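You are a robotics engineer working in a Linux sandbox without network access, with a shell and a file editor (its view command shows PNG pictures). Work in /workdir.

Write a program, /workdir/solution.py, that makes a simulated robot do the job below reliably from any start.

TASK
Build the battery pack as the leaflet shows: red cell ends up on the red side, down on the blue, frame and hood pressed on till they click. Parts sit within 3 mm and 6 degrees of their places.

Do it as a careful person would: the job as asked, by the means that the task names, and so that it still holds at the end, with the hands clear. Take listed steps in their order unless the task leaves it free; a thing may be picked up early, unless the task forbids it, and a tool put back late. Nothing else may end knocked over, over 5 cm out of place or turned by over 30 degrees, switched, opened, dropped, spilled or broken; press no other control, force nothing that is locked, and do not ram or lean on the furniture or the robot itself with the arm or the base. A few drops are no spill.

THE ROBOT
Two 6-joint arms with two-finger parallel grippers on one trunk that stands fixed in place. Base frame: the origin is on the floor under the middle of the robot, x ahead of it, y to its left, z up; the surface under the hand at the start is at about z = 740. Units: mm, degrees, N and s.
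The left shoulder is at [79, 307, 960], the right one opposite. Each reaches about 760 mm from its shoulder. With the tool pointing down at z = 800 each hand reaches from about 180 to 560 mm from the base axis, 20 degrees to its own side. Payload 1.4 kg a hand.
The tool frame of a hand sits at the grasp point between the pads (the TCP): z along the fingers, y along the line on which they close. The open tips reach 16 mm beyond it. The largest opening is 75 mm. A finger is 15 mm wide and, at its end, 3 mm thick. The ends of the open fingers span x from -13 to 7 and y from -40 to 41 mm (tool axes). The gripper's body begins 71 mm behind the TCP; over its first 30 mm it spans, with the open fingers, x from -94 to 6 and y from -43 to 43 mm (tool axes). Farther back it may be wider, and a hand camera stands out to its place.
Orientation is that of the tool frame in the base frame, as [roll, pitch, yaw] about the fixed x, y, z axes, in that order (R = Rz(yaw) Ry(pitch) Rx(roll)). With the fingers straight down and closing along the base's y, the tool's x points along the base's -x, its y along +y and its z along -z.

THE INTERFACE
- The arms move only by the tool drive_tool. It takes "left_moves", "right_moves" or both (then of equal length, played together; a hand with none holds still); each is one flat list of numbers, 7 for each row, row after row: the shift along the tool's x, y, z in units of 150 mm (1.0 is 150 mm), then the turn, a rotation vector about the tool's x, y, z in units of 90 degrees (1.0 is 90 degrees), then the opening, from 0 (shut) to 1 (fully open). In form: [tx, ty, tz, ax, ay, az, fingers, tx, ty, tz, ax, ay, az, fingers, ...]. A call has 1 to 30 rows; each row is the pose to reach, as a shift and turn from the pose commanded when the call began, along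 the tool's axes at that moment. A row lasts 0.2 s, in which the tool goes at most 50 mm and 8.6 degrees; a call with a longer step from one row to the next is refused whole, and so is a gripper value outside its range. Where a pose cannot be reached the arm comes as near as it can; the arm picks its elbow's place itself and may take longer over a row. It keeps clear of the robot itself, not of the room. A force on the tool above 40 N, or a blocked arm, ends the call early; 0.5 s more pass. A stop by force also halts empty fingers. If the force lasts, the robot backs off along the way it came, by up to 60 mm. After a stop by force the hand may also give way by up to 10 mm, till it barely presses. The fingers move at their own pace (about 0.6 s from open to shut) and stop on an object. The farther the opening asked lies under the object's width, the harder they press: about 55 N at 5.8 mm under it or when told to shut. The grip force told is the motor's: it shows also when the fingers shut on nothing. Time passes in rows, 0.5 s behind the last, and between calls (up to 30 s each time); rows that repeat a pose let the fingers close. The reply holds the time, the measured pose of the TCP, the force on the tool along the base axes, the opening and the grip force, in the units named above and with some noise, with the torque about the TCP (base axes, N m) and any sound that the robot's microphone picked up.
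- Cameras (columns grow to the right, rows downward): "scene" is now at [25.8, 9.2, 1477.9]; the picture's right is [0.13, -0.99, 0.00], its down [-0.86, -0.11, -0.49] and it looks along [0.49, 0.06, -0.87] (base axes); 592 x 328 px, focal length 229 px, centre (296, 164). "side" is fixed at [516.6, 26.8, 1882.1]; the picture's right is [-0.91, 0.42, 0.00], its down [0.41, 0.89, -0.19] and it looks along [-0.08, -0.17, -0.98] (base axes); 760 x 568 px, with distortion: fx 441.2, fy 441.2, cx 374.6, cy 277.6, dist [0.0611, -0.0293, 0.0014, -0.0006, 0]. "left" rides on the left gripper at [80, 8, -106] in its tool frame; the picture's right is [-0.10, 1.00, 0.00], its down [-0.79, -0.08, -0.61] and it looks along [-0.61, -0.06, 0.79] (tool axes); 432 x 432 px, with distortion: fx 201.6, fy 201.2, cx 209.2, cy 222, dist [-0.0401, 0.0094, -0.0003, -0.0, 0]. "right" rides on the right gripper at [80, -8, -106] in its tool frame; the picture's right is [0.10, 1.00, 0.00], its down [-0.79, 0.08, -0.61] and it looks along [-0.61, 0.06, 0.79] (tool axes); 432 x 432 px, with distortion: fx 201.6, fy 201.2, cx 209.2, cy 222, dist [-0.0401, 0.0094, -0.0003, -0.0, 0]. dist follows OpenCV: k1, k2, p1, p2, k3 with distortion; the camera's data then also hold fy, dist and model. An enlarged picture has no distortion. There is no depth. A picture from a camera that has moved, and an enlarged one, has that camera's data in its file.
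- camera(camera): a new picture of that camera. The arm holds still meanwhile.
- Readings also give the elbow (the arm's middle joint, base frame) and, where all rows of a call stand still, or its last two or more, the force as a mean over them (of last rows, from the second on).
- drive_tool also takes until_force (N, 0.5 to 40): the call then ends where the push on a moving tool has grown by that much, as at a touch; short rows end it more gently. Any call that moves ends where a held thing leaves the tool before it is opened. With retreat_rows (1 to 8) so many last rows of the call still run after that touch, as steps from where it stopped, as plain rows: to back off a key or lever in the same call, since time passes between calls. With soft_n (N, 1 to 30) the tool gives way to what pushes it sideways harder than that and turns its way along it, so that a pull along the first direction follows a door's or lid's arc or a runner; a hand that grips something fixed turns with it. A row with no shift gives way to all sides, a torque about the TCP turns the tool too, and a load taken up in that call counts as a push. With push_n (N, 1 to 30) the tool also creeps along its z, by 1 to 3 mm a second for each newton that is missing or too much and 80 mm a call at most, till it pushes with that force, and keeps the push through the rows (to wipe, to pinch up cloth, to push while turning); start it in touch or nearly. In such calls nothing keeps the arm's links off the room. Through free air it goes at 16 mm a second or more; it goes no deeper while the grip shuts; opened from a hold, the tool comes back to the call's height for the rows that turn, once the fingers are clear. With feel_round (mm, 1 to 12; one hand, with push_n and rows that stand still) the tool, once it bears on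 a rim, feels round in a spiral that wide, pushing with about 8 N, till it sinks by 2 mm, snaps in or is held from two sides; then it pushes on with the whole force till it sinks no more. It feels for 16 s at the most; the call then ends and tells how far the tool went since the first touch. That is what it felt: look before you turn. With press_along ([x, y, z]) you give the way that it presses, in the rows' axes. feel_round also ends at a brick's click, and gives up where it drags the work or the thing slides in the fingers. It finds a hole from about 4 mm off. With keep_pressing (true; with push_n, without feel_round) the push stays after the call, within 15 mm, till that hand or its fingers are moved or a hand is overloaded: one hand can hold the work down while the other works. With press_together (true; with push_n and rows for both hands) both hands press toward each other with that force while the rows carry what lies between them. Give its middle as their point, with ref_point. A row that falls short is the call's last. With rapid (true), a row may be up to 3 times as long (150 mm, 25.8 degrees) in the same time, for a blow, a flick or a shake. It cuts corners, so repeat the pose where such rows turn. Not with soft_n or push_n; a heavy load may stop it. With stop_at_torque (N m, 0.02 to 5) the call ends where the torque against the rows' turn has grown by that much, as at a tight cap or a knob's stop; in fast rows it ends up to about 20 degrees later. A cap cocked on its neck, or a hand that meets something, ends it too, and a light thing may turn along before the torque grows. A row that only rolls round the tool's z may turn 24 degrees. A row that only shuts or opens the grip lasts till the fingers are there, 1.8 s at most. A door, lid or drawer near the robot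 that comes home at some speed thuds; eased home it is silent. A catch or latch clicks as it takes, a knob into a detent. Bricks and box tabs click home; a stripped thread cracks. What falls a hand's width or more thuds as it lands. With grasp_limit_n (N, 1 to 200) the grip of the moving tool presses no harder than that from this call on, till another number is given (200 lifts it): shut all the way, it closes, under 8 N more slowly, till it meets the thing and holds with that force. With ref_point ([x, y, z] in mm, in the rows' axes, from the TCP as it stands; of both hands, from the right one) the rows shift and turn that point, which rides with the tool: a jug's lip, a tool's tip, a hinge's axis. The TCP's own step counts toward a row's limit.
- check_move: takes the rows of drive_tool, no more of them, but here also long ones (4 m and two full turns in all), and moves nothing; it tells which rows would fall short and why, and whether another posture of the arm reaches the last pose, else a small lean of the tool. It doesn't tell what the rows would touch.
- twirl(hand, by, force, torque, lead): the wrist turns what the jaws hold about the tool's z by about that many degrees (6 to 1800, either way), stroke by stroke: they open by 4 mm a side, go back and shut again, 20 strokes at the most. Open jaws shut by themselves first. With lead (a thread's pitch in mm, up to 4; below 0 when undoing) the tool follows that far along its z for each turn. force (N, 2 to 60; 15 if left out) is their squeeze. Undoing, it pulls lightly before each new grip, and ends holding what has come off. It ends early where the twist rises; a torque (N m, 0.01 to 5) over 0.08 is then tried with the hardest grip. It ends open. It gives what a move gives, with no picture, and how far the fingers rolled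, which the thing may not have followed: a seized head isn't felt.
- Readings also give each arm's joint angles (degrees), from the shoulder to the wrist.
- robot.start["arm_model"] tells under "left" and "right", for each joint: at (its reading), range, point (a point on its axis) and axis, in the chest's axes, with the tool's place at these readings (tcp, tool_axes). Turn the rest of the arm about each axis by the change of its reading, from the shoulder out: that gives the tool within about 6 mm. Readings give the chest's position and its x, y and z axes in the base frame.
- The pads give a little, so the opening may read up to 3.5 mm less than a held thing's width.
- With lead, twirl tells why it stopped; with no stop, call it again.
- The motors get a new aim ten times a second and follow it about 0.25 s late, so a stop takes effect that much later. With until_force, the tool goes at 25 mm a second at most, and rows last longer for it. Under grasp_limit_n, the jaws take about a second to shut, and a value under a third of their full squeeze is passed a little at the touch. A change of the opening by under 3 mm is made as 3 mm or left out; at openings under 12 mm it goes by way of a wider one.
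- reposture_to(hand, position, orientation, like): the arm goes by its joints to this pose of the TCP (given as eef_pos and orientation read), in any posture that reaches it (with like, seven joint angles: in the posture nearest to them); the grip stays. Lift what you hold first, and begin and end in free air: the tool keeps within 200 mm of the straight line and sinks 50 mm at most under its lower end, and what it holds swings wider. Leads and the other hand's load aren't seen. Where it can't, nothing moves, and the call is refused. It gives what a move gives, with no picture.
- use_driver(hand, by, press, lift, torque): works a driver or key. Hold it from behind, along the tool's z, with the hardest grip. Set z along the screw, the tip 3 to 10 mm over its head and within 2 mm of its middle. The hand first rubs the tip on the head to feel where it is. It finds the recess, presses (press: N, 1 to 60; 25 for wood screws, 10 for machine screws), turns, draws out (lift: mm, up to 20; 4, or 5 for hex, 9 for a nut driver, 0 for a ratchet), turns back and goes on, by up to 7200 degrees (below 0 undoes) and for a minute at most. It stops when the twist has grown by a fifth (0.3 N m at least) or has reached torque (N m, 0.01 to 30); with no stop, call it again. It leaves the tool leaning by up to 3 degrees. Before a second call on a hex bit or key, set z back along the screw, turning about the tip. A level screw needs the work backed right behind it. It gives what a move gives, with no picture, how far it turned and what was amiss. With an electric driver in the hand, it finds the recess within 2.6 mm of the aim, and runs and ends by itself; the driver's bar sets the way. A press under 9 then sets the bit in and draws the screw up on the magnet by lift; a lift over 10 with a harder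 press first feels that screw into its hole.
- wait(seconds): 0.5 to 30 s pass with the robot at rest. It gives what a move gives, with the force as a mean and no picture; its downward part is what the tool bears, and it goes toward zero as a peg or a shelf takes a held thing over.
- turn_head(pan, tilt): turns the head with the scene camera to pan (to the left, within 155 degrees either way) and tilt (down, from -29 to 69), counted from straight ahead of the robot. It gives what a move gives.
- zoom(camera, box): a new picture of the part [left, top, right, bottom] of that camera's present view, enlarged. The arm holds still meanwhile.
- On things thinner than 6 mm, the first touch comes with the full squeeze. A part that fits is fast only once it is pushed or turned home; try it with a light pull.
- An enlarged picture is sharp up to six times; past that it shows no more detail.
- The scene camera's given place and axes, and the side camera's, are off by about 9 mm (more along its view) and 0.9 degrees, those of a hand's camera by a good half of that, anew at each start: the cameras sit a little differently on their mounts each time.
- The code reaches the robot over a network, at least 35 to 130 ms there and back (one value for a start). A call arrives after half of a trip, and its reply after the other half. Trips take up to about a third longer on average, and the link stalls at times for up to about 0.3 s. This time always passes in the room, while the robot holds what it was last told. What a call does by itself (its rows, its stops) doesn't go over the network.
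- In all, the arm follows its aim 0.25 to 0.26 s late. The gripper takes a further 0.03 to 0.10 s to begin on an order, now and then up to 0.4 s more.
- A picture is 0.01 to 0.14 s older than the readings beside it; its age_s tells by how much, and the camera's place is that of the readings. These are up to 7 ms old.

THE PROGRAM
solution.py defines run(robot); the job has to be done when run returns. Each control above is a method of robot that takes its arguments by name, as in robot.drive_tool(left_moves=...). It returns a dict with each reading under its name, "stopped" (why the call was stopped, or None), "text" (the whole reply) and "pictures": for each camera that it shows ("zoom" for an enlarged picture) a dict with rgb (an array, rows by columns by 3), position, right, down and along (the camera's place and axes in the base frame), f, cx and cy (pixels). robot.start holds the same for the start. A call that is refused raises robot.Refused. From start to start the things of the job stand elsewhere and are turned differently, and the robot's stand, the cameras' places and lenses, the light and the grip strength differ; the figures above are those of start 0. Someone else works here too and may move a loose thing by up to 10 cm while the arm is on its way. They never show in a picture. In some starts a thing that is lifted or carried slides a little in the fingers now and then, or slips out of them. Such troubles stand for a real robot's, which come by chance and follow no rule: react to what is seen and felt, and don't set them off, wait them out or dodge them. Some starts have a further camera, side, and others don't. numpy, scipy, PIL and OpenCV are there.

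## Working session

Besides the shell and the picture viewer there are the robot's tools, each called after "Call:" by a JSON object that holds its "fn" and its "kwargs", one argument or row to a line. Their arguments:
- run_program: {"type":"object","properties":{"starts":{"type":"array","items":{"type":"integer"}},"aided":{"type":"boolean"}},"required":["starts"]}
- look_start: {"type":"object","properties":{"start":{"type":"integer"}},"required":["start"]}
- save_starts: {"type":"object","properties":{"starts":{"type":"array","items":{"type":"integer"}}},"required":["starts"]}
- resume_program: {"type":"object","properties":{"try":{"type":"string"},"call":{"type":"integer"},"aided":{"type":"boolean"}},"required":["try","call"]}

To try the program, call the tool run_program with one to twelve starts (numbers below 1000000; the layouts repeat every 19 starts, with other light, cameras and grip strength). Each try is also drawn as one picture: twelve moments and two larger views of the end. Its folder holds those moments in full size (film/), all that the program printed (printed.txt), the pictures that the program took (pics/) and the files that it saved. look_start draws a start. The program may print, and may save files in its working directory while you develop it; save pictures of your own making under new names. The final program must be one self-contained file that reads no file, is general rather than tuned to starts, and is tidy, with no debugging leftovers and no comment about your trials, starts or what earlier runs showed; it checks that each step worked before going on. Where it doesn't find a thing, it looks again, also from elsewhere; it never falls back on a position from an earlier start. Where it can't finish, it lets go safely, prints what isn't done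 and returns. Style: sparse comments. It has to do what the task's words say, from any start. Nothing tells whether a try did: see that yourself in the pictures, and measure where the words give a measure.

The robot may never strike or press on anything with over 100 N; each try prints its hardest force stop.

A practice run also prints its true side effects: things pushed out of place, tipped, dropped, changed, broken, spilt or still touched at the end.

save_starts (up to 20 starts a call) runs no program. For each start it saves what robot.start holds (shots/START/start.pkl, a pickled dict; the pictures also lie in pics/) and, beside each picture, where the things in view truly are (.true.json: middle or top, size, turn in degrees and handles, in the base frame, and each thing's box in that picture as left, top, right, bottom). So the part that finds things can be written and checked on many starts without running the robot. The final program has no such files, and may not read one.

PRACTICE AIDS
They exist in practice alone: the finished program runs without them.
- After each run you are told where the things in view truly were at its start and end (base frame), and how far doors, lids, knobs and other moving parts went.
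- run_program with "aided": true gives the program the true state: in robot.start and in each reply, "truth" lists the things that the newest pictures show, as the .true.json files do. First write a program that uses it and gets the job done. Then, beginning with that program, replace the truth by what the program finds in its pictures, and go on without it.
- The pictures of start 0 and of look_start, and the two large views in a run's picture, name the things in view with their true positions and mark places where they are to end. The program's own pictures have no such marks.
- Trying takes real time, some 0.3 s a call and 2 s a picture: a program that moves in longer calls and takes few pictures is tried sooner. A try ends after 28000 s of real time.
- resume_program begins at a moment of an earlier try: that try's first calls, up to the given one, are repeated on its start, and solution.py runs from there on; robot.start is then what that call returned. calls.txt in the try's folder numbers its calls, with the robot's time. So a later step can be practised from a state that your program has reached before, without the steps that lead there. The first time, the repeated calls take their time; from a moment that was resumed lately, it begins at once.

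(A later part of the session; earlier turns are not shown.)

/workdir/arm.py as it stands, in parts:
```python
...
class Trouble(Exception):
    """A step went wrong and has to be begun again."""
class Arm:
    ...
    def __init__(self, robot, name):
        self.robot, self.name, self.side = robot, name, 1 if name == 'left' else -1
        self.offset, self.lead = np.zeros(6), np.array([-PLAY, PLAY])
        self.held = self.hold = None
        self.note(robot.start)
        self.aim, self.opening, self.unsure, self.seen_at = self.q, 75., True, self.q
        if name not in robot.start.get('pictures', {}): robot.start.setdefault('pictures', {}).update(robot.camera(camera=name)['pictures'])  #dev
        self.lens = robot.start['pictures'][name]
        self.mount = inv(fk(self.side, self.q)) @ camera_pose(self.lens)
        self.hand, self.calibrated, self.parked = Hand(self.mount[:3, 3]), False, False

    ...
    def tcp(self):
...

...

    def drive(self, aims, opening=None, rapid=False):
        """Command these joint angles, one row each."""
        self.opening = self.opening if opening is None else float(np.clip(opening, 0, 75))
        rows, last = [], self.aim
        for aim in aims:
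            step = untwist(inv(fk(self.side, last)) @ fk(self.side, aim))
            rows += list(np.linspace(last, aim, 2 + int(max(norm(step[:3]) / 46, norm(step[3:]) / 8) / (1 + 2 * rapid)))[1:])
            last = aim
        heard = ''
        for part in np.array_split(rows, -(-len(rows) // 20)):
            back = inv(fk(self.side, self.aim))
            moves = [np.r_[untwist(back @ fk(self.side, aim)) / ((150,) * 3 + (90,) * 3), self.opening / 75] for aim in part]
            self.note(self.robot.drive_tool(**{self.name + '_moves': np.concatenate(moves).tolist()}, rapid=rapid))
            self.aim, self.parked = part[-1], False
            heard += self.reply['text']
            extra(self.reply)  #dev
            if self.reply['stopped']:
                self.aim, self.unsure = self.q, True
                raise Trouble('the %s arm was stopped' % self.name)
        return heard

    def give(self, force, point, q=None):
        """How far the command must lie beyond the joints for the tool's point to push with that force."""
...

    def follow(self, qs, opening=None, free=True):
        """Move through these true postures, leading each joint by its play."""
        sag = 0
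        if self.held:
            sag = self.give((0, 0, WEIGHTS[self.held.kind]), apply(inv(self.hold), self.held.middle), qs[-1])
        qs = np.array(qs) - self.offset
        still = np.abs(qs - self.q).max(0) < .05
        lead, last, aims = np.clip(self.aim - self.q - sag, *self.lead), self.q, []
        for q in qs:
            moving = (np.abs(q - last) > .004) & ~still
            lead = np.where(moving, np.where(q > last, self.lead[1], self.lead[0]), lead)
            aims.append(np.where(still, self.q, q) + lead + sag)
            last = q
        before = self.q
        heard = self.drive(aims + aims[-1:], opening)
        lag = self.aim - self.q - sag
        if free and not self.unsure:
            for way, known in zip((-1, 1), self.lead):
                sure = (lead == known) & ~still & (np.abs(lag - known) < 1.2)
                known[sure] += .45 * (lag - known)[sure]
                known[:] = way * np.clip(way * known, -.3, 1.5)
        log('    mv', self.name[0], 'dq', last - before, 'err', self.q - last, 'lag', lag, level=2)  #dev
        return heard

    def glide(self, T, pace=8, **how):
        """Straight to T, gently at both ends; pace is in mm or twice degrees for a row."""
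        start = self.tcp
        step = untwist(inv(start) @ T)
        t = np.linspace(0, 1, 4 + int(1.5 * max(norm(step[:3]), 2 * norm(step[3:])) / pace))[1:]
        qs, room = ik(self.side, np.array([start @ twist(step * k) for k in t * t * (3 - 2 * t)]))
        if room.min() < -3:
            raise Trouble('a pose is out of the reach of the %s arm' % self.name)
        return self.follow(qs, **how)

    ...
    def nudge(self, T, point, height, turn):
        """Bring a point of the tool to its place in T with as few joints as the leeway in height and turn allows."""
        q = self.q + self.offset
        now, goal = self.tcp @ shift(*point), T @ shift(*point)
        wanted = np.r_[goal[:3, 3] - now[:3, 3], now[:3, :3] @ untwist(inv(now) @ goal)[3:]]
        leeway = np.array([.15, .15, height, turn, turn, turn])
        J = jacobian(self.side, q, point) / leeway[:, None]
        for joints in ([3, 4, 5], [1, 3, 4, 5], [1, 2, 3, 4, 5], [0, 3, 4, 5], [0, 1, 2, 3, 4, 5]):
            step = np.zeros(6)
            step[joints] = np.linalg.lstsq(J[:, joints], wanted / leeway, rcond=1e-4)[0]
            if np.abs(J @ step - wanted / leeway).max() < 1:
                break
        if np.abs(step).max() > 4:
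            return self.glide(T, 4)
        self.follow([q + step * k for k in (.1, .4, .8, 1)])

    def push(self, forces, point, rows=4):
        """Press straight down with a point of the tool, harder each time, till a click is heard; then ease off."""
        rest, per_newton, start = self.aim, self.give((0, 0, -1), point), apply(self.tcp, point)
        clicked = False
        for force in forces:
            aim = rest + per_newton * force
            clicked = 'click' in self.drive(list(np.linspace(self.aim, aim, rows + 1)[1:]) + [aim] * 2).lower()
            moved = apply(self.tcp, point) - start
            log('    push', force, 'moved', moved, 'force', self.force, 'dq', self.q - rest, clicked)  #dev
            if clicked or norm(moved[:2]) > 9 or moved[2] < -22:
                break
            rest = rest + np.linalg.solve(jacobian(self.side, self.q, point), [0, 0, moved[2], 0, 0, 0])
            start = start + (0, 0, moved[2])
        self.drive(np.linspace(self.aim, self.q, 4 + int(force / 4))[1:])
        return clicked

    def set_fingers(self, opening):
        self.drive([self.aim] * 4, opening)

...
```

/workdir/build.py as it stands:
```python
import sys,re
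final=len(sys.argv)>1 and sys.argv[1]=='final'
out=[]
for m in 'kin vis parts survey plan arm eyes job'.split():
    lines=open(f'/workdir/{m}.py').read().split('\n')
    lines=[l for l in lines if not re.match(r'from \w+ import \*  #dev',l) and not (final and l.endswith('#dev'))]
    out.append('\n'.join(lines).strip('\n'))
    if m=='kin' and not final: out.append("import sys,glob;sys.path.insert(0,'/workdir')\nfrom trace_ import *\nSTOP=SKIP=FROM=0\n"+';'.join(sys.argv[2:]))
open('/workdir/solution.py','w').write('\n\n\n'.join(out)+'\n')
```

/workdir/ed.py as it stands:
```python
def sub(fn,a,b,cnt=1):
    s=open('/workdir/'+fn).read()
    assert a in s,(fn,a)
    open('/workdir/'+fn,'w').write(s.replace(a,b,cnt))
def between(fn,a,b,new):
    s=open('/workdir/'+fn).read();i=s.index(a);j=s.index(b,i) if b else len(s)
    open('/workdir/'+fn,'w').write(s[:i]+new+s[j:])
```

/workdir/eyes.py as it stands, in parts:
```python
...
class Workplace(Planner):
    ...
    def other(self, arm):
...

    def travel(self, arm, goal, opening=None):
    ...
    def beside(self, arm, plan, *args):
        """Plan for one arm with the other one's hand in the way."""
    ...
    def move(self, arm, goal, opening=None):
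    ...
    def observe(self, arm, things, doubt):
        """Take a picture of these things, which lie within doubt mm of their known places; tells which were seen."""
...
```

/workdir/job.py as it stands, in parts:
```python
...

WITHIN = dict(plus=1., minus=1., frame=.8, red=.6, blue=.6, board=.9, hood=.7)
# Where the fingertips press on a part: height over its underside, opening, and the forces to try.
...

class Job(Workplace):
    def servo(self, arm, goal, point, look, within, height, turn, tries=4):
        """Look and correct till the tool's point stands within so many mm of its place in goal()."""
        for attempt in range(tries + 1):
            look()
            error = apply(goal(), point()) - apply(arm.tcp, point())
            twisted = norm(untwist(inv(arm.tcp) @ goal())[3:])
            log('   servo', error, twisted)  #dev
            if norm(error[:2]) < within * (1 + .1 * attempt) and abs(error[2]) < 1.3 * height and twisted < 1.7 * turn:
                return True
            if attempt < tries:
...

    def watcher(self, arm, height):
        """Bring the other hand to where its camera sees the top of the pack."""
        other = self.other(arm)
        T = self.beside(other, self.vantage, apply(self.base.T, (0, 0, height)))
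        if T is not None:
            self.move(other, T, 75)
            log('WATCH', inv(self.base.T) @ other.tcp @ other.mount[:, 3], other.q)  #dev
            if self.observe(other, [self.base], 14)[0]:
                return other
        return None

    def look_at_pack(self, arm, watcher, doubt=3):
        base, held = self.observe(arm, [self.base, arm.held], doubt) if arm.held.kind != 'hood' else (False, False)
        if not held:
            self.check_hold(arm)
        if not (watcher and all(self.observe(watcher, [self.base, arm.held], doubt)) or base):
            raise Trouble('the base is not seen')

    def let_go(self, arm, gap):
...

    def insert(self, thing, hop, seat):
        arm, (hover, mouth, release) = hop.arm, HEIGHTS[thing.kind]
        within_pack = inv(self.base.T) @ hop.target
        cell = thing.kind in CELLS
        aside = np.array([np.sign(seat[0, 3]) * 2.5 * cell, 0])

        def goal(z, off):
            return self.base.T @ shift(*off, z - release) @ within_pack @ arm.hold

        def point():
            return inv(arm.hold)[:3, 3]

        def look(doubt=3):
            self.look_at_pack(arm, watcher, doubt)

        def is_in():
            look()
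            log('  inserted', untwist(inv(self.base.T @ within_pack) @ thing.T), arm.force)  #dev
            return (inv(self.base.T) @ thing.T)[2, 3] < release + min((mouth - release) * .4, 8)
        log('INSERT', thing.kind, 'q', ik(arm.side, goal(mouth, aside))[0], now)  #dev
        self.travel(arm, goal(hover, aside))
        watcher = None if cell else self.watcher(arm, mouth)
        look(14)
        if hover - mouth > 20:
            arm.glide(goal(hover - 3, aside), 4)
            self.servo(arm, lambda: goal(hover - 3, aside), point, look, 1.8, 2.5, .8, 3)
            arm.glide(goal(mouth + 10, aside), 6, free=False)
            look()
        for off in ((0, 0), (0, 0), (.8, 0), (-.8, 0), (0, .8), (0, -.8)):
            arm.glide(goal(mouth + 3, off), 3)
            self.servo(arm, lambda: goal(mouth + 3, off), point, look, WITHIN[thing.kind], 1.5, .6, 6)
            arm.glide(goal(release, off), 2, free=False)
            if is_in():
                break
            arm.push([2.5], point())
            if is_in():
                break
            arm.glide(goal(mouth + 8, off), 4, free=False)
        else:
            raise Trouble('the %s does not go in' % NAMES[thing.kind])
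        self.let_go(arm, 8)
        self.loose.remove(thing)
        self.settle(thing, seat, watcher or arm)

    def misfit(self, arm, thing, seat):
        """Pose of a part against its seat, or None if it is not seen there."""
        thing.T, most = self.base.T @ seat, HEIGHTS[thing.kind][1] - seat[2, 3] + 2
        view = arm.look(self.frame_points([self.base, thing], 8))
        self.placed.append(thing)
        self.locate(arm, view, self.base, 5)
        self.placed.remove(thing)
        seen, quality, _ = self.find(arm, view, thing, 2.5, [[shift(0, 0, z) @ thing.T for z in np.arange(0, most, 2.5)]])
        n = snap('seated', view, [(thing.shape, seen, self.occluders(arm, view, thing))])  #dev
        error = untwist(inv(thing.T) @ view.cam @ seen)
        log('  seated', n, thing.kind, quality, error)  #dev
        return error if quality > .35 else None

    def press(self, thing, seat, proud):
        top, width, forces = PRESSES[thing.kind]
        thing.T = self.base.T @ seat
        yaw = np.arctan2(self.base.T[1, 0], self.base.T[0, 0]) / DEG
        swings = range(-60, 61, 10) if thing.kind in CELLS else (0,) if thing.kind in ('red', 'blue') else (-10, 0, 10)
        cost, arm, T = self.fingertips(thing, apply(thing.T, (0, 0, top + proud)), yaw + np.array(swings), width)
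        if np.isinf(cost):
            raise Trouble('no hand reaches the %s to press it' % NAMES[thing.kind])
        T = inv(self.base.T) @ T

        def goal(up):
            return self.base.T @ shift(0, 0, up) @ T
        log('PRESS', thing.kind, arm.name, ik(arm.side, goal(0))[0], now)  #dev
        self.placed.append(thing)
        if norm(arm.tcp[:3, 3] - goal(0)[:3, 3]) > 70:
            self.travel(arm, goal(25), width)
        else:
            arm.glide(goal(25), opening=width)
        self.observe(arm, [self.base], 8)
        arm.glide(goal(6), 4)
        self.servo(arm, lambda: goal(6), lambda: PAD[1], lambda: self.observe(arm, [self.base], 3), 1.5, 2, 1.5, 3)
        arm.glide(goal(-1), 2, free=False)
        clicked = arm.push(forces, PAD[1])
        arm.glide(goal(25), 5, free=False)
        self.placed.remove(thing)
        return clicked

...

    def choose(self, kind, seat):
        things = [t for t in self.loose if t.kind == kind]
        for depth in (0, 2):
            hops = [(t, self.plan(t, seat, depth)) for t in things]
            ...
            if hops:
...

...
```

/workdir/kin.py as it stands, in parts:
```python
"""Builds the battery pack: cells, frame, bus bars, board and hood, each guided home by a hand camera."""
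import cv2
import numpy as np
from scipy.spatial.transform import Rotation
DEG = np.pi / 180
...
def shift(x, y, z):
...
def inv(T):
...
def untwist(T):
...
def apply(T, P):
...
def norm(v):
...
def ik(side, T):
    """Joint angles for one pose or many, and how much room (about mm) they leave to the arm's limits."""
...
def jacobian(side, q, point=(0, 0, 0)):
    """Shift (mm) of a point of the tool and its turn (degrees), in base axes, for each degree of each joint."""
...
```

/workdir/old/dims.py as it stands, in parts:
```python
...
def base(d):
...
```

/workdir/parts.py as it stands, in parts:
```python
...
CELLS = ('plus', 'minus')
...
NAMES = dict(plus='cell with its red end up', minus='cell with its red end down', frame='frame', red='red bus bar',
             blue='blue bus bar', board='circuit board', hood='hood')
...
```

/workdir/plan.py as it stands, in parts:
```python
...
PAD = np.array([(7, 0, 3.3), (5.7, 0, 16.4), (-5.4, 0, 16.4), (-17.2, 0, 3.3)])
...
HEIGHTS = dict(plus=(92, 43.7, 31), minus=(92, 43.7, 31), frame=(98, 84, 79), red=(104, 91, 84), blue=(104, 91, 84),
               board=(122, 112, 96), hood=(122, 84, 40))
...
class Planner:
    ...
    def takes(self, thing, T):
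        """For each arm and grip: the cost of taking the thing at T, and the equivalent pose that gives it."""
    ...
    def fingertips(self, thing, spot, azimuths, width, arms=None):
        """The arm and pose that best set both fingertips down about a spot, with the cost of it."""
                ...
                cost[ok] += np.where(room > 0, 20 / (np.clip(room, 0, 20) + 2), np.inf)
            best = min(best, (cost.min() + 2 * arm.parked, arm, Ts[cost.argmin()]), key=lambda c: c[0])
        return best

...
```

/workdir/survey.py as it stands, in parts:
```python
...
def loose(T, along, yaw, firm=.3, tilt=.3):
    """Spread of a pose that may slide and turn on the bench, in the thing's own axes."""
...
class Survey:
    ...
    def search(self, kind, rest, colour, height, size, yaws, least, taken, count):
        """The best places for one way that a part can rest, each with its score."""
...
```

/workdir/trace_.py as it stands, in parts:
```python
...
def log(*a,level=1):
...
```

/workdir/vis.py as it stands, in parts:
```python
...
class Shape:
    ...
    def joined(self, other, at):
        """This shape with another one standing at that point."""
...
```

View /tmp/m.png

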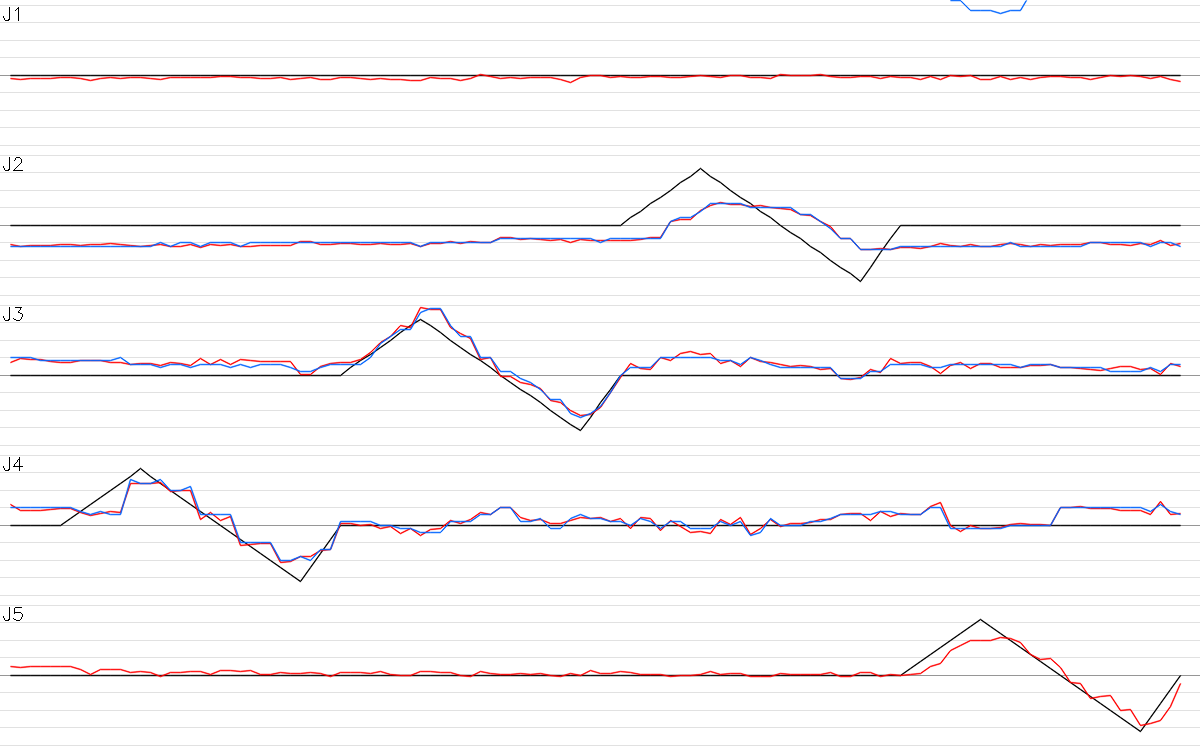

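```bash
cd /workdir && python3 - <<'E'
from ed import *
sub('arm.py',"def drive(self, aims, opening=None, rapid=False):","def drive(self, aims, opening=None):")
sub('arm.py',"int(max(norm(step[:3]) / 46, norm(step[3:]) / 8) / (1 + 2 * rapid)))","int(max(norm(step[:3]) / 46, norm(step[3:]) / 8)))")
sub('arm.py',".tolist()}, rapid=rapid)",".tolist()})")
sub('arm.py',"""        heard = ''
        for part in np.array_split(rows, -(-len(rows) // 20)):""","""        for part in np.array_split(rows, -(-len(rows) // 28)):""")
sub('arm.py',"""            heard += self.reply['text']
""","""            self.clicks += bool(re.search('heard:.*(snap|click)', self.reply['text']))
""")
sub('arm.py',"""                raise Trouble('the %s arm was stopped' % self.name)
        return heard
""","""                raise Trouble('the %s arm was stopped' % self.name)
""")
sub('arm.py',"heard = self.drive(aims + aims[-1:], opening)","self.drive(aims + aims[-1:], opening)")
sub('arm.py',"""level=2)  #dev
        return heard
""","""level=2)  #dev
        log('    LAG', self.side, *(self.q), *np.sign(lead - self.lead.mean(0)) * ~still, *lag, *(last - before), int(free), int(bool(self.held)))  #dev
""")
sub('arm.py',"        return self.follow(qs, **how)","        self.follow(qs, **how)")
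sub('arm.py',"        self.held = self.hold = None\n","        self.held, self.hold, self.clicks = None, None, 0\n")
sub('kin.py',"import cv2\n","import re\n\nimport cv2\n")
sub('arm.py',"lead, last, aims = np.clip(self.aim - self.q - sag, *self.lead), self.q, []","lead, last, aims = np.clip(self.aim - self.q - sag, *self.lead), self.q, []\n        lead[2:4] = self.lead[:, 2:4].mean(0)")
sub('arm.py',"known[sure] += .45 * (lag - known)[sure]","known[sure] += ((lag - known) * np.where(np.abs(self.q - before) < .1, .7, .3))[sure]")
sub('arm.py',"for joints in ([3, 4, 5], [1, 3, 4, 5], [1, 2, 3, 4, 5], [0, 3, 4, 5], [0, 1, 2, 3, 4, 5]):","for joints in ([4, 5], [2, 4, 5], [1, 2, 4, 5], [1, 2, 3, 4, 5], [0, 1, 2, 4, 5], [0, 1, 2, 3, 4, 5]):")
sub('arm.py',"leeway = np.array([.15, .15, height, turn, turn, turn])","leeway = np.array([.25, .25, height, turn, turn, turn])")
between('arm.py',"    def push(self","    def set_fingers",'''    def downhill(self, point):
        """Shift of a point of the tool for each mm that the shoulder alone lowers it, and the degrees that takes."""
        way = jacobian(self.side, self.q + self.offset, point)[:3, 1]
        return way / -way[2], 1 / -way[2]

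    def sink(self, point, depth):
        """Lower a point with the shoulder alone, as the wrist sticks and jumps."""
        step = np.eye(6)[1] * self.downhill(point)[1] * depth
        self.follow([self.q + self.offset + step * k for k in np.linspace(0, 1, 6)[1:]], free=False)

    def push(self, force, point):
        """Press down with a point of the tool and ease off again."""
        per_newton = self.give((.08 * (force > 8), 0, -1), point)
        ramp = force * np.array([.1, .3, .55, .8, 1, 1, 1, 1])
        start = apply(self.tcp, point)  #dev
        self.drive([self.q + per_newton * f for f in np.r_[ramp, np.minimum(force, (force * .6, force * .3, 2))]])
        self.drive([self.q] * 2)
        log('    push', force, 'moved', apply(self.tcp, point) - start, 'clicks', self.clicks)  #dev

''')
between('job.py',"WITHIN = ","\n\nclass Job",'''WITHIN = dict(plus=1.1, minus=1.1, frame=.9, red=.7, blue=.7, board=.9, hood=.7)
# Where the fingertips press on a part: height over its underside, and their opening.
PRESSES = dict(plus=(70, 6), minus=(70, 6), frame=(12, 23), red=(8, 70), blue=(8, 70), board=(18.8, 3), hood=(83, 56))
SNAPPING = ('frame', 'hood')
''')
between('job.py',"    def watcher(self","    def look_at_pack",'''    def watch(self, arm, height):
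        """Bring the arm to where its camera sees the top of the pack; gives the arm, or None."""
        T = self.beside(arm, self.vantage, apply(self.base.T, (0, 0, height)))
        if T is None:
            return None
        if norm(T[:3, 3] - arm.tcp[:3, 3]) > 40:
            self.move(arm, T, 75)
            log('WATCH', inv(self.base.T) @ arm.tcp @ arm.mount[:, 3], arm.q)  #dev
        return arm if self.observe(arm, [self.base], 14)[0] else None

''')
between('job.py',"    def insert(self","    def misfit",'''    def insert(self, thing, hop, seat):
        arm, (hover, mouth, release) = hop.arm, HEIGHTS[thing.kind]
        within_pack = inv(self.base.T) @ hop.target
        cell = thing.kind in CELLS
        aside = np.array([np.sign(seat[0, 3]) * 2.5 * cell, 0])

        def goal(z, off):
            return self.base.T @ shift(*off, z - release) @ within_pack @ arm.hold

        def point():
            return inv(arm.hold)[:3, 3]

        def height():
            return apply(inv(self.base.T) @ arm.tcp, point())[2]

        def poised(off):
            return shift(*arm.downhill(point())[0] * -np.clip(height() - mouth, 2.5, 4.5)) @ goal(mouth, off)

        def look(doubt=3):
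            self.look_at_pack(arm, watcher, doubt)

        def is_in():
            look()
            log('  inserted', untwist(inv(self.base.T @ within_pack) @ thing.T), arm.force)  #dev
            return height() < release + min((mouth - release) * .4, 8)
        log('INSERT', thing.kind, 'q', ik(arm.side, goal(mouth, aside))[0], now)  #dev
        self.travel(arm, goal(hover, aside))
        watcher = None if cell else self.watch(self.other(arm), mouth)
        look(14)
        if hover - mouth > 20:
            arm.glide(goal(hover - 3, aside), 4)
            self.servo(arm, lambda: goal(hover - 3, aside), point, look, 1.8, 2.5, .8, 3)
            arm.glide(goal(mouth + 10, aside), 6, free=False)
            look()
        self.heard = sum(each.clicks for each in self.arms)
        for off in ((0, 0), (0, 0), (.7, 0), (-.7, 0), (0, .7), (0, -.7), (0, 0)):
            arm.glide(poised(off), 3)
            self.servo(arm, lambda: poised(off), point, look, WITHIN[thing.kind], 1.2, .6, 7)
            arm.sink(point(), height() - mouth + 3)
            log('  sunk', height() - mouth)  #dev
            if mouth - release > 10:
                arm.glide(goal(release, off), 3, free=False)
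            if height() > release + 1.5:
                arm.push(2.2, point())
            if is_in():
                break
            arm.glide(goal(mouth + 7, off), 4, free=False)
            look()
        else:
            raise Trouble('the %s does not go in' % NAMES[thing.kind])
        self.let_go(arm, 8)
        self.loose.remove(thing)
        self.settle(thing, seat, watcher or arm)

''')
between('job.py',"    def press(self","    def choose",'''    def press(self, thing, seat, proud, eye):
        """Press on a part with the fingertips, harder each time if it has to click; gives the arm that did it."""
        top, width = PRESSES[thing.kind]
        thing.T = self.base.T @ seat
        yaw = np.arctan2(self.base.T[1, 0], self.base.T[0, 0]) / DEG
        swings = range(-60, 61, 10) if thing.kind in CELLS else (0,) if thing.kind in ('red', 'blue') else (-10, 0, 10)
        cost, arm, T = self.fingertips(thing, apply(thing.T, (0, 0, top + proud)), yaw + np.array(swings), width)
        if np.isinf(cost):
            raise Trouble('no hand reaches the %s to press it' % NAMES[thing.kind])
        T = inv(self.base.T) @ T

        def goal(up):
            return self.base.T @ shift(0, 0, up) @ T

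        def look(doubt=3):
            self.observe(arm, [thing if thing.kind == 'hood' else self.base], doubt)
        log('PRESS', thing.kind, arm.name, ik(arm.side, goal(0))[0], now)  #dev
        thing.T = shift(0, 0, proud) @ thing.T
        self.placed.append(thing)
        (self.travel if arm is eye else self.move)(arm, goal(25), width)
        look(8)
        arm.glide(goal(6), 4)
        self.servo(arm, lambda: goal(6), lambda: PAD[1], look, 2, 2.5, 1.5, 3)
        arm.glide(goal(0), 3, free=False)
        for force in (4, 14, 20, 25, 30, 34) if thing.kind in SNAPPING else (4,):
            if not self.clicked():
                arm.push(force, PAD[1])
        arm.glide(goal(25), 5, free=False)
        self.placed.remove(thing)
        return arm

    def clicked(self):
        return sum(arm.clicks for arm in self.arms) > self.heard

    def settle(self, thing, seat, eye):
        """Press the part home where it needs that, and see that it sits."""
        for attempt in range(4):
            error = self.misfit(eye, thing, seat)
            if error is None:
                break
            if abs(error[2]) < 1.8 and (thing.kind not in SNAPPING or self.clicked()):
                if thing.kind in CELLS or thing.kind == 'frame':
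                    self.base.shape = self.base.shape.joined(thing.shape, seat[:3, 3])
                else:
                    self.placed.append(thing)
                return
            arm = self.press(thing, seat, max(error[2], 0), eye)
            if thing.kind in CELLS:
                eye = arm
            elif arm is eye:
                self.placed.append(thing)
                self.watch(eye, HEIGHTS[thing.kind][1])
                self.placed.remove(thing)
        raise Trouble('the %s does not sit in its place' % NAMES[thing.kind])

''')
sub('plan.py',"best = min(best, (cost.min() + 2 * arm.parked, arm,","best = min(best, (cost.min() + norm(arm.tcp[:3, 3] - spot) / 100, arm,")
E
sed -i 's/offset\\|  mv /offset\\|  mv \\|LAG/' lg
python3 build.py dev STOP=1 SKIP=6 "FROM='009_start0'"
```

```text
(no output)
```

Call:
{"fn": "resume_program", "kwargs": {
  "try": "009_start0",
  "call": 291
}}

```text
start 0: the program crashed; ended at 888 s after 347 calls; force stops 0; side effects: tp red is still touched; picture: runs/019_start0/film.png
truly, at the start (base frame, mm): green pack cell middle [613.0, 86.0, 775.0], turned -39.0 degrees; green pack cell middle [519.0, 355.0, 775.0], turned -179.0 degrees; green pack cell middle [417.0, -35.0, 775.0], turned 68.0 degrees; green pack cell middle [500.0, 143.0, 779.0], turned -95.0 degrees; green pack cell middle [454.0, 197.0, 779.0], turned -95.0 degrees; green pack cell middle [508.0, 242.0, 779.0], turned -95.0 degrees; red bus bar middle [463.0, -233.0, 754.0], turned -24.0 degrees; blue bus bar middle [423.0, -150.0, 754.0], turned -162.0 degrees; green circuit board middle [425.0, -397.0, 749.0], turned 97.0 degrees; white spacer frame middle [318.0, 59.0, 749.0], turned -158.0 degrees; clear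 pack hood middle [553.0, -473.0, 773.0], turned 1.0 degrees; thing middle [521.0, 565.0, 778.0], turned -90.0 degrees; yellow cell holder middle [479.0, 195.0, 751.0], turned -95.0 degrees; thing middle [627.0, 565.0, 778.0], turned -90.0 degrees; thing middle [519.0, -645.0, 779.0], turned -90.0 degrees
truly, at the end (base frame, mm): green pack cell middle [567.0, -67.0, 789.0], turned -57.0 degrees; green pack cell middle [567.0, -41.0, 789.0], turned 146.0 degrees; green pack cell middle [566.0, -15.0, 789.0], turned 57.0 degrees; green pack cell middle [592.0, -41.0, 789.0], turned -101.0 degrees; green pack cell middle [593.0, -67.0, 789.0], turned -123.0 degrees; green pack cell middle [593.0, -15.0, 789.0], turned -121.0 degrees; red bus bar middle [565.0, -41.0, 847.0], turned -90.0 degrees; blue bus bar middle [592.0, -41.0, 838.0], turned -90.0 degrees; green circuit board middle [425.0, -397.0, 749.0], turned 97.0 degrees; white spacer frame middle [580.0, -41.0, 822.0], turned -90.0 degrees; clear pack hood middle [553.0, -473.0, 773.0], turned 1.0 degrees; pack base middle [580.0, -41.0, 781.0], turned -90.0 degrees; battery pack leaflet middle [785.0, -15.0, 873.0], turned -82.0 degrees; yellow cell holder middle [476.0, 193.0, 751.0], turned -95.0 degrees
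Traceback (most recent call last):
  File "solution.py", line 1657, in run
    Job(robot).build()
    ~~~~~~~~~~~~~~~~^^
  File "solution.py", line 1647, in build
    self.insert(thing, hop, seat)
    ~~~~~~~~~~~^^^^^^^^^^^^^^^^^^
  File "solution.py", line 1549, in insert
    raise Trouble('the %s does not go in' % NAMES[thing.kind])
<run_path>.Trouble: the red bus bar does not go in
```

```bash
cd /workdir && V="offset\|  mv \|LAG\| see .* q 0.[6789]" ./lg 019 TAKE
```

```text
TAKE frame left final q [-22.38 28.07 130.57 -3.77 37.32 52.31] cost 3.83 [505.8]
 servo [0.46 -0.27 0.31] 0.34
 servo [0.3 0.23 0.32] 0.35
 gripped 2.70 4
INSERT frame q [-32.06 49.58 71.27 16.28 -11.5 -11.87] [536.0]
WATCH [-58.16 -215.24 235.5 1. ] [11.26 45.67 53.27 62.63 -36.86 -59.43]
 servo [-0.7 -0.14 -0.17] 0.22
 sunk 0.88
 push 2.20 moved [-1.7 1.74 -2.58] clicks 0
 inserted [-1.2 0.99 3.25 0.29 0.54 -0.17] [0.7 -0.4 -0.1]
 servo [-0.08 -0.2 -0. ] 0.15
 sunk -0.32
 push 2.20 moved [-2.17 1.54 -4.96] clicks 0
 inserted [-1.48 1.22 0.08 0.49 0.67 0.06] [0.9 -0.1 0.4]
 seated 39 frame 0.78 [0.03 -0.5 1.16 -0.01 -0.09 -0.35]
PRESS frame right [28.1 53.87 62.82 26.7 10.93 14.31] [575.9]
 servo [1.15 -0.06 1.27] 0.35
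 push 4 moved [-1.36 -0.15 -0.57] clicks 0
 push 14 moved [0.22 0.61 0.23] clicks 0
 push 20 moved [0.83 -0.51 -0.18] clicks 0
 TEXT 611.00 heard: snap
 push 25 moved [-0.34 1.03 -0.93] clicks 1
WATCH [-88.54 -189.19 254.29 1. ] [16.13 44.04 54.34 61.89 -24.86 -46.58]
 seated 44 frame 0.78 [0.37 0.23 -0.08 0.05 -0.14 -0.41]
TAKE blue right final q [34.07 30.65 126.07 1.79 39.37 58.34] cost 3.94 [618.8]
 servo [0.39 -0.13 0.71] 0.30
 servo [0.95 0.4 1.06] 0.22
 gripped 7.60 9
INSERT blue q [20.51 47.88 73.55 15.81 -12.7 -14.28] [635.8]
WATCH [-97.35 215.59 222.79 1. ] [-20.28 37.18 69.97 35.72 33.17 33.88]
 servo [1.33 0.63 0. ] 0.50
 servo [1.12 0.53 0. ] 0.33
 servo [-1.33 -0.34 -0.33] 0.18
 servo [0.36 0.29 -0. ] 0.17
 sunk -1.49
 push 2.20 moved [0.23 -0.34 -0.05] clicks 1
 inserted [0.11 0.1 5.88 0.2 -0.44 0.08] [-0.2 0.3 0.4]
 servo [-0.03 -0.13 -0. ] 0.18
 sunk -2.03
 push 2.20 moved [-0.28 -1.06 -2.59] clicks 1
 inserted [-0.11 0.32 2.83 0.32 -0.36 -0.01] [-0.9 0.8 -0.3]
 servo [-2.1 -1.26 -4.3 ] 0.37
 servo [0.86 0.56 0. ] 0.60
 servo [0.12 0.72 0.8 ] 0.51
 sunk -1.25
 push 2.20 moved [-0.83 0.66 -1.36] clicks 1
 inserted [-0.26 0.35 4.44 0.28 -0.69 0.25] [1.4 -0.2 -0.7]
 servo [-0.6 0.35 1.14] 0.06
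 sunk -0.74
 push 2.20 moved [0.77 -1.55 -0.9 ] clicks 1
 inserted [-0.06 0.58 5.68 -0.03 -0.18 -0.16] [-0.4 -0.1 -0.8]
 servo [0.46 2.14 -0. ] 0.39
 servo [-0.53 0.23 -0.01] 0.34
 sunk -0.53
 push 2.20 moved [0.21 -2.97 -2.18] clicks 1
 inserted [0.22 0.1 4.51 0.17 -0.9 -0.15] [0.5 0.3 -0.6]
 servo [0.26 -0.48 -0. ] 0.32
 sunk -0.95
 push 2.20 moved [-0.33 0.61 -0.6 ] clicks 1
 inserted [0.4 0.2 6.07 -0.1 -0.31 0.32] [-0.5 -0.3 0. ]
 servo [1.02 0.48 0. ] 0.50
 servo [0.61 0.71 -0. ] 0.39
 servo [-0.11 -0.09 -0.17] 0.39
 sunk -2.42
 push 2.20 moved [0.52 -1.44 -2.25] clicks 1
 inserted [-0.1 0.07 2.53 0.03 -0.57 0.16] [1.3 0.2 0.6]
 seated 167 blue 0.72 [-0.12 0.23 0.86 0.81 0.39 -0.3 ]
TAKE red right final q [-0.69 37.23 112.37 18.25 -42.64 -72.48] cost 4.31 [744.6]
 servo [-2.87 2.72 -0.15] 0.35
 servo [1.42 0.45 1.26] 0.78
 servo [1.66 0.42 1.39] 0.44
 servo [-0.74 0.01 -0.28] 0.31
 gripped 10.60 12
INSERT red q [34.41 48.9 71.29 17.3 14.45 15.42] [772.7]
WATCH [-110.93 277.39 293.43 1. ] [-15.47 35.36 56.06 63.18 32.07 45.45]
 servo [2.08 -0.6 0.01] 0.31
 servo [-1.6 -0.01 -0.18] 0.54
 servo [0.01 0.05 0.01] 0.24
 sunk -2.46
 push 2.20 moved [-0.25 0.08 -0.9 ] clicks 1
 inserted [-0.16 -0.19 4.2 -0.07 -0.37 0.09] [-0.5 -1.5 -0.1]
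 servo [-0.04 1.04 -0. ] 0.16
 servo [-0.59 0.01 -0.01] 0.52
 sunk -2.31
 push 2.20 moved [-0.11 1.24 -2.33] clicks 1
 inserted [-0.36 -0.05 3.04 0.75 0.75 -0.18] [0. -0.3 0.6]
 servo [-1.85 -0.61 -1.86] 0.36
 servo [0.33 -0.24 -0. ] 0.26
 sunk -0.28
 push 2.20 moved [-0.48 -1.94 -1.26] clicks 1
 inserted [-0.78 -0.33 5.5 -0.08 0.82 -0.19] [1.5 -0.1 0.5]
 servo [0.44 1.1 -0. ] 0.16
 servo [-0.14 -0.34 -0. ] 0.27
 sunk 0.07
 push 2.20 moved [-1.32 -2.67 -1.02] clicks 1
 inserted [-1.99 0.08 6.66 -0.01 0.93 0.19] [-0.2 0.8 0. ]
 servo [-0.21 -0.2 -2.59] 0.49
 servo [-0.72 -0.71 -2.01] 0.32
 servo [0.36 -0.97 -0. ] 0.35
 servo [0.09 -0.3 -0. ] 0.15
 sunk -2.27
 push 2.20 moved [1.12 -1.83 -0.34] clicks 1
 inserted [0.14 -0.11 4.38 -0.38 0.21 -0.23] [-1.9 -0.6 -0.2]
 servo [0.47 -0.58 -0. ] 0.07
 servo [-1.01 1.69 -0.49] 0.62
 servo [-0.77 1.06 -0.31] 0.20
 servo [-0.1 -0.4 -0.07] 0.29
 sunk -2.72
 push 2.20 moved [0.12 0.14 0.27] clicks 1
 inserted [-0.18 -0.32 5.12 0.18 0.53 0.04] [0.6 0.7 0.1]
 servo [1.32 -1.46 0. ] 0.32
 servo [0.23 -0.46 -0.05] 0.28
 sunk -1.52
 push 2.20 moved [0.22 -0.73 -0.6 ] clicks 1
 inserted [-0.12 0.19 5.18 -0.28 0.5 -0.33] [-2.5 -0.8 0.1]
```

```bash
cd /workdir && wc -l *.py
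```

```text
   184 arm.py
     9 build.py
     8 d.py
    29 dev.py
     7 ed.py
   243 eyes.py
     6 hl.py
   246 job.py
   117 kin.py
    10 lay.py
    12 mont.py
   175 parts.py
     9 pl.py
   277 plan.py
  1657 solution.py
   169 survey.py
    31 tp.py
    14 trace_.py
    11 ts.py
   243 vis.py
    14 x1.py
    14 xbegin.py
  3485 total
```

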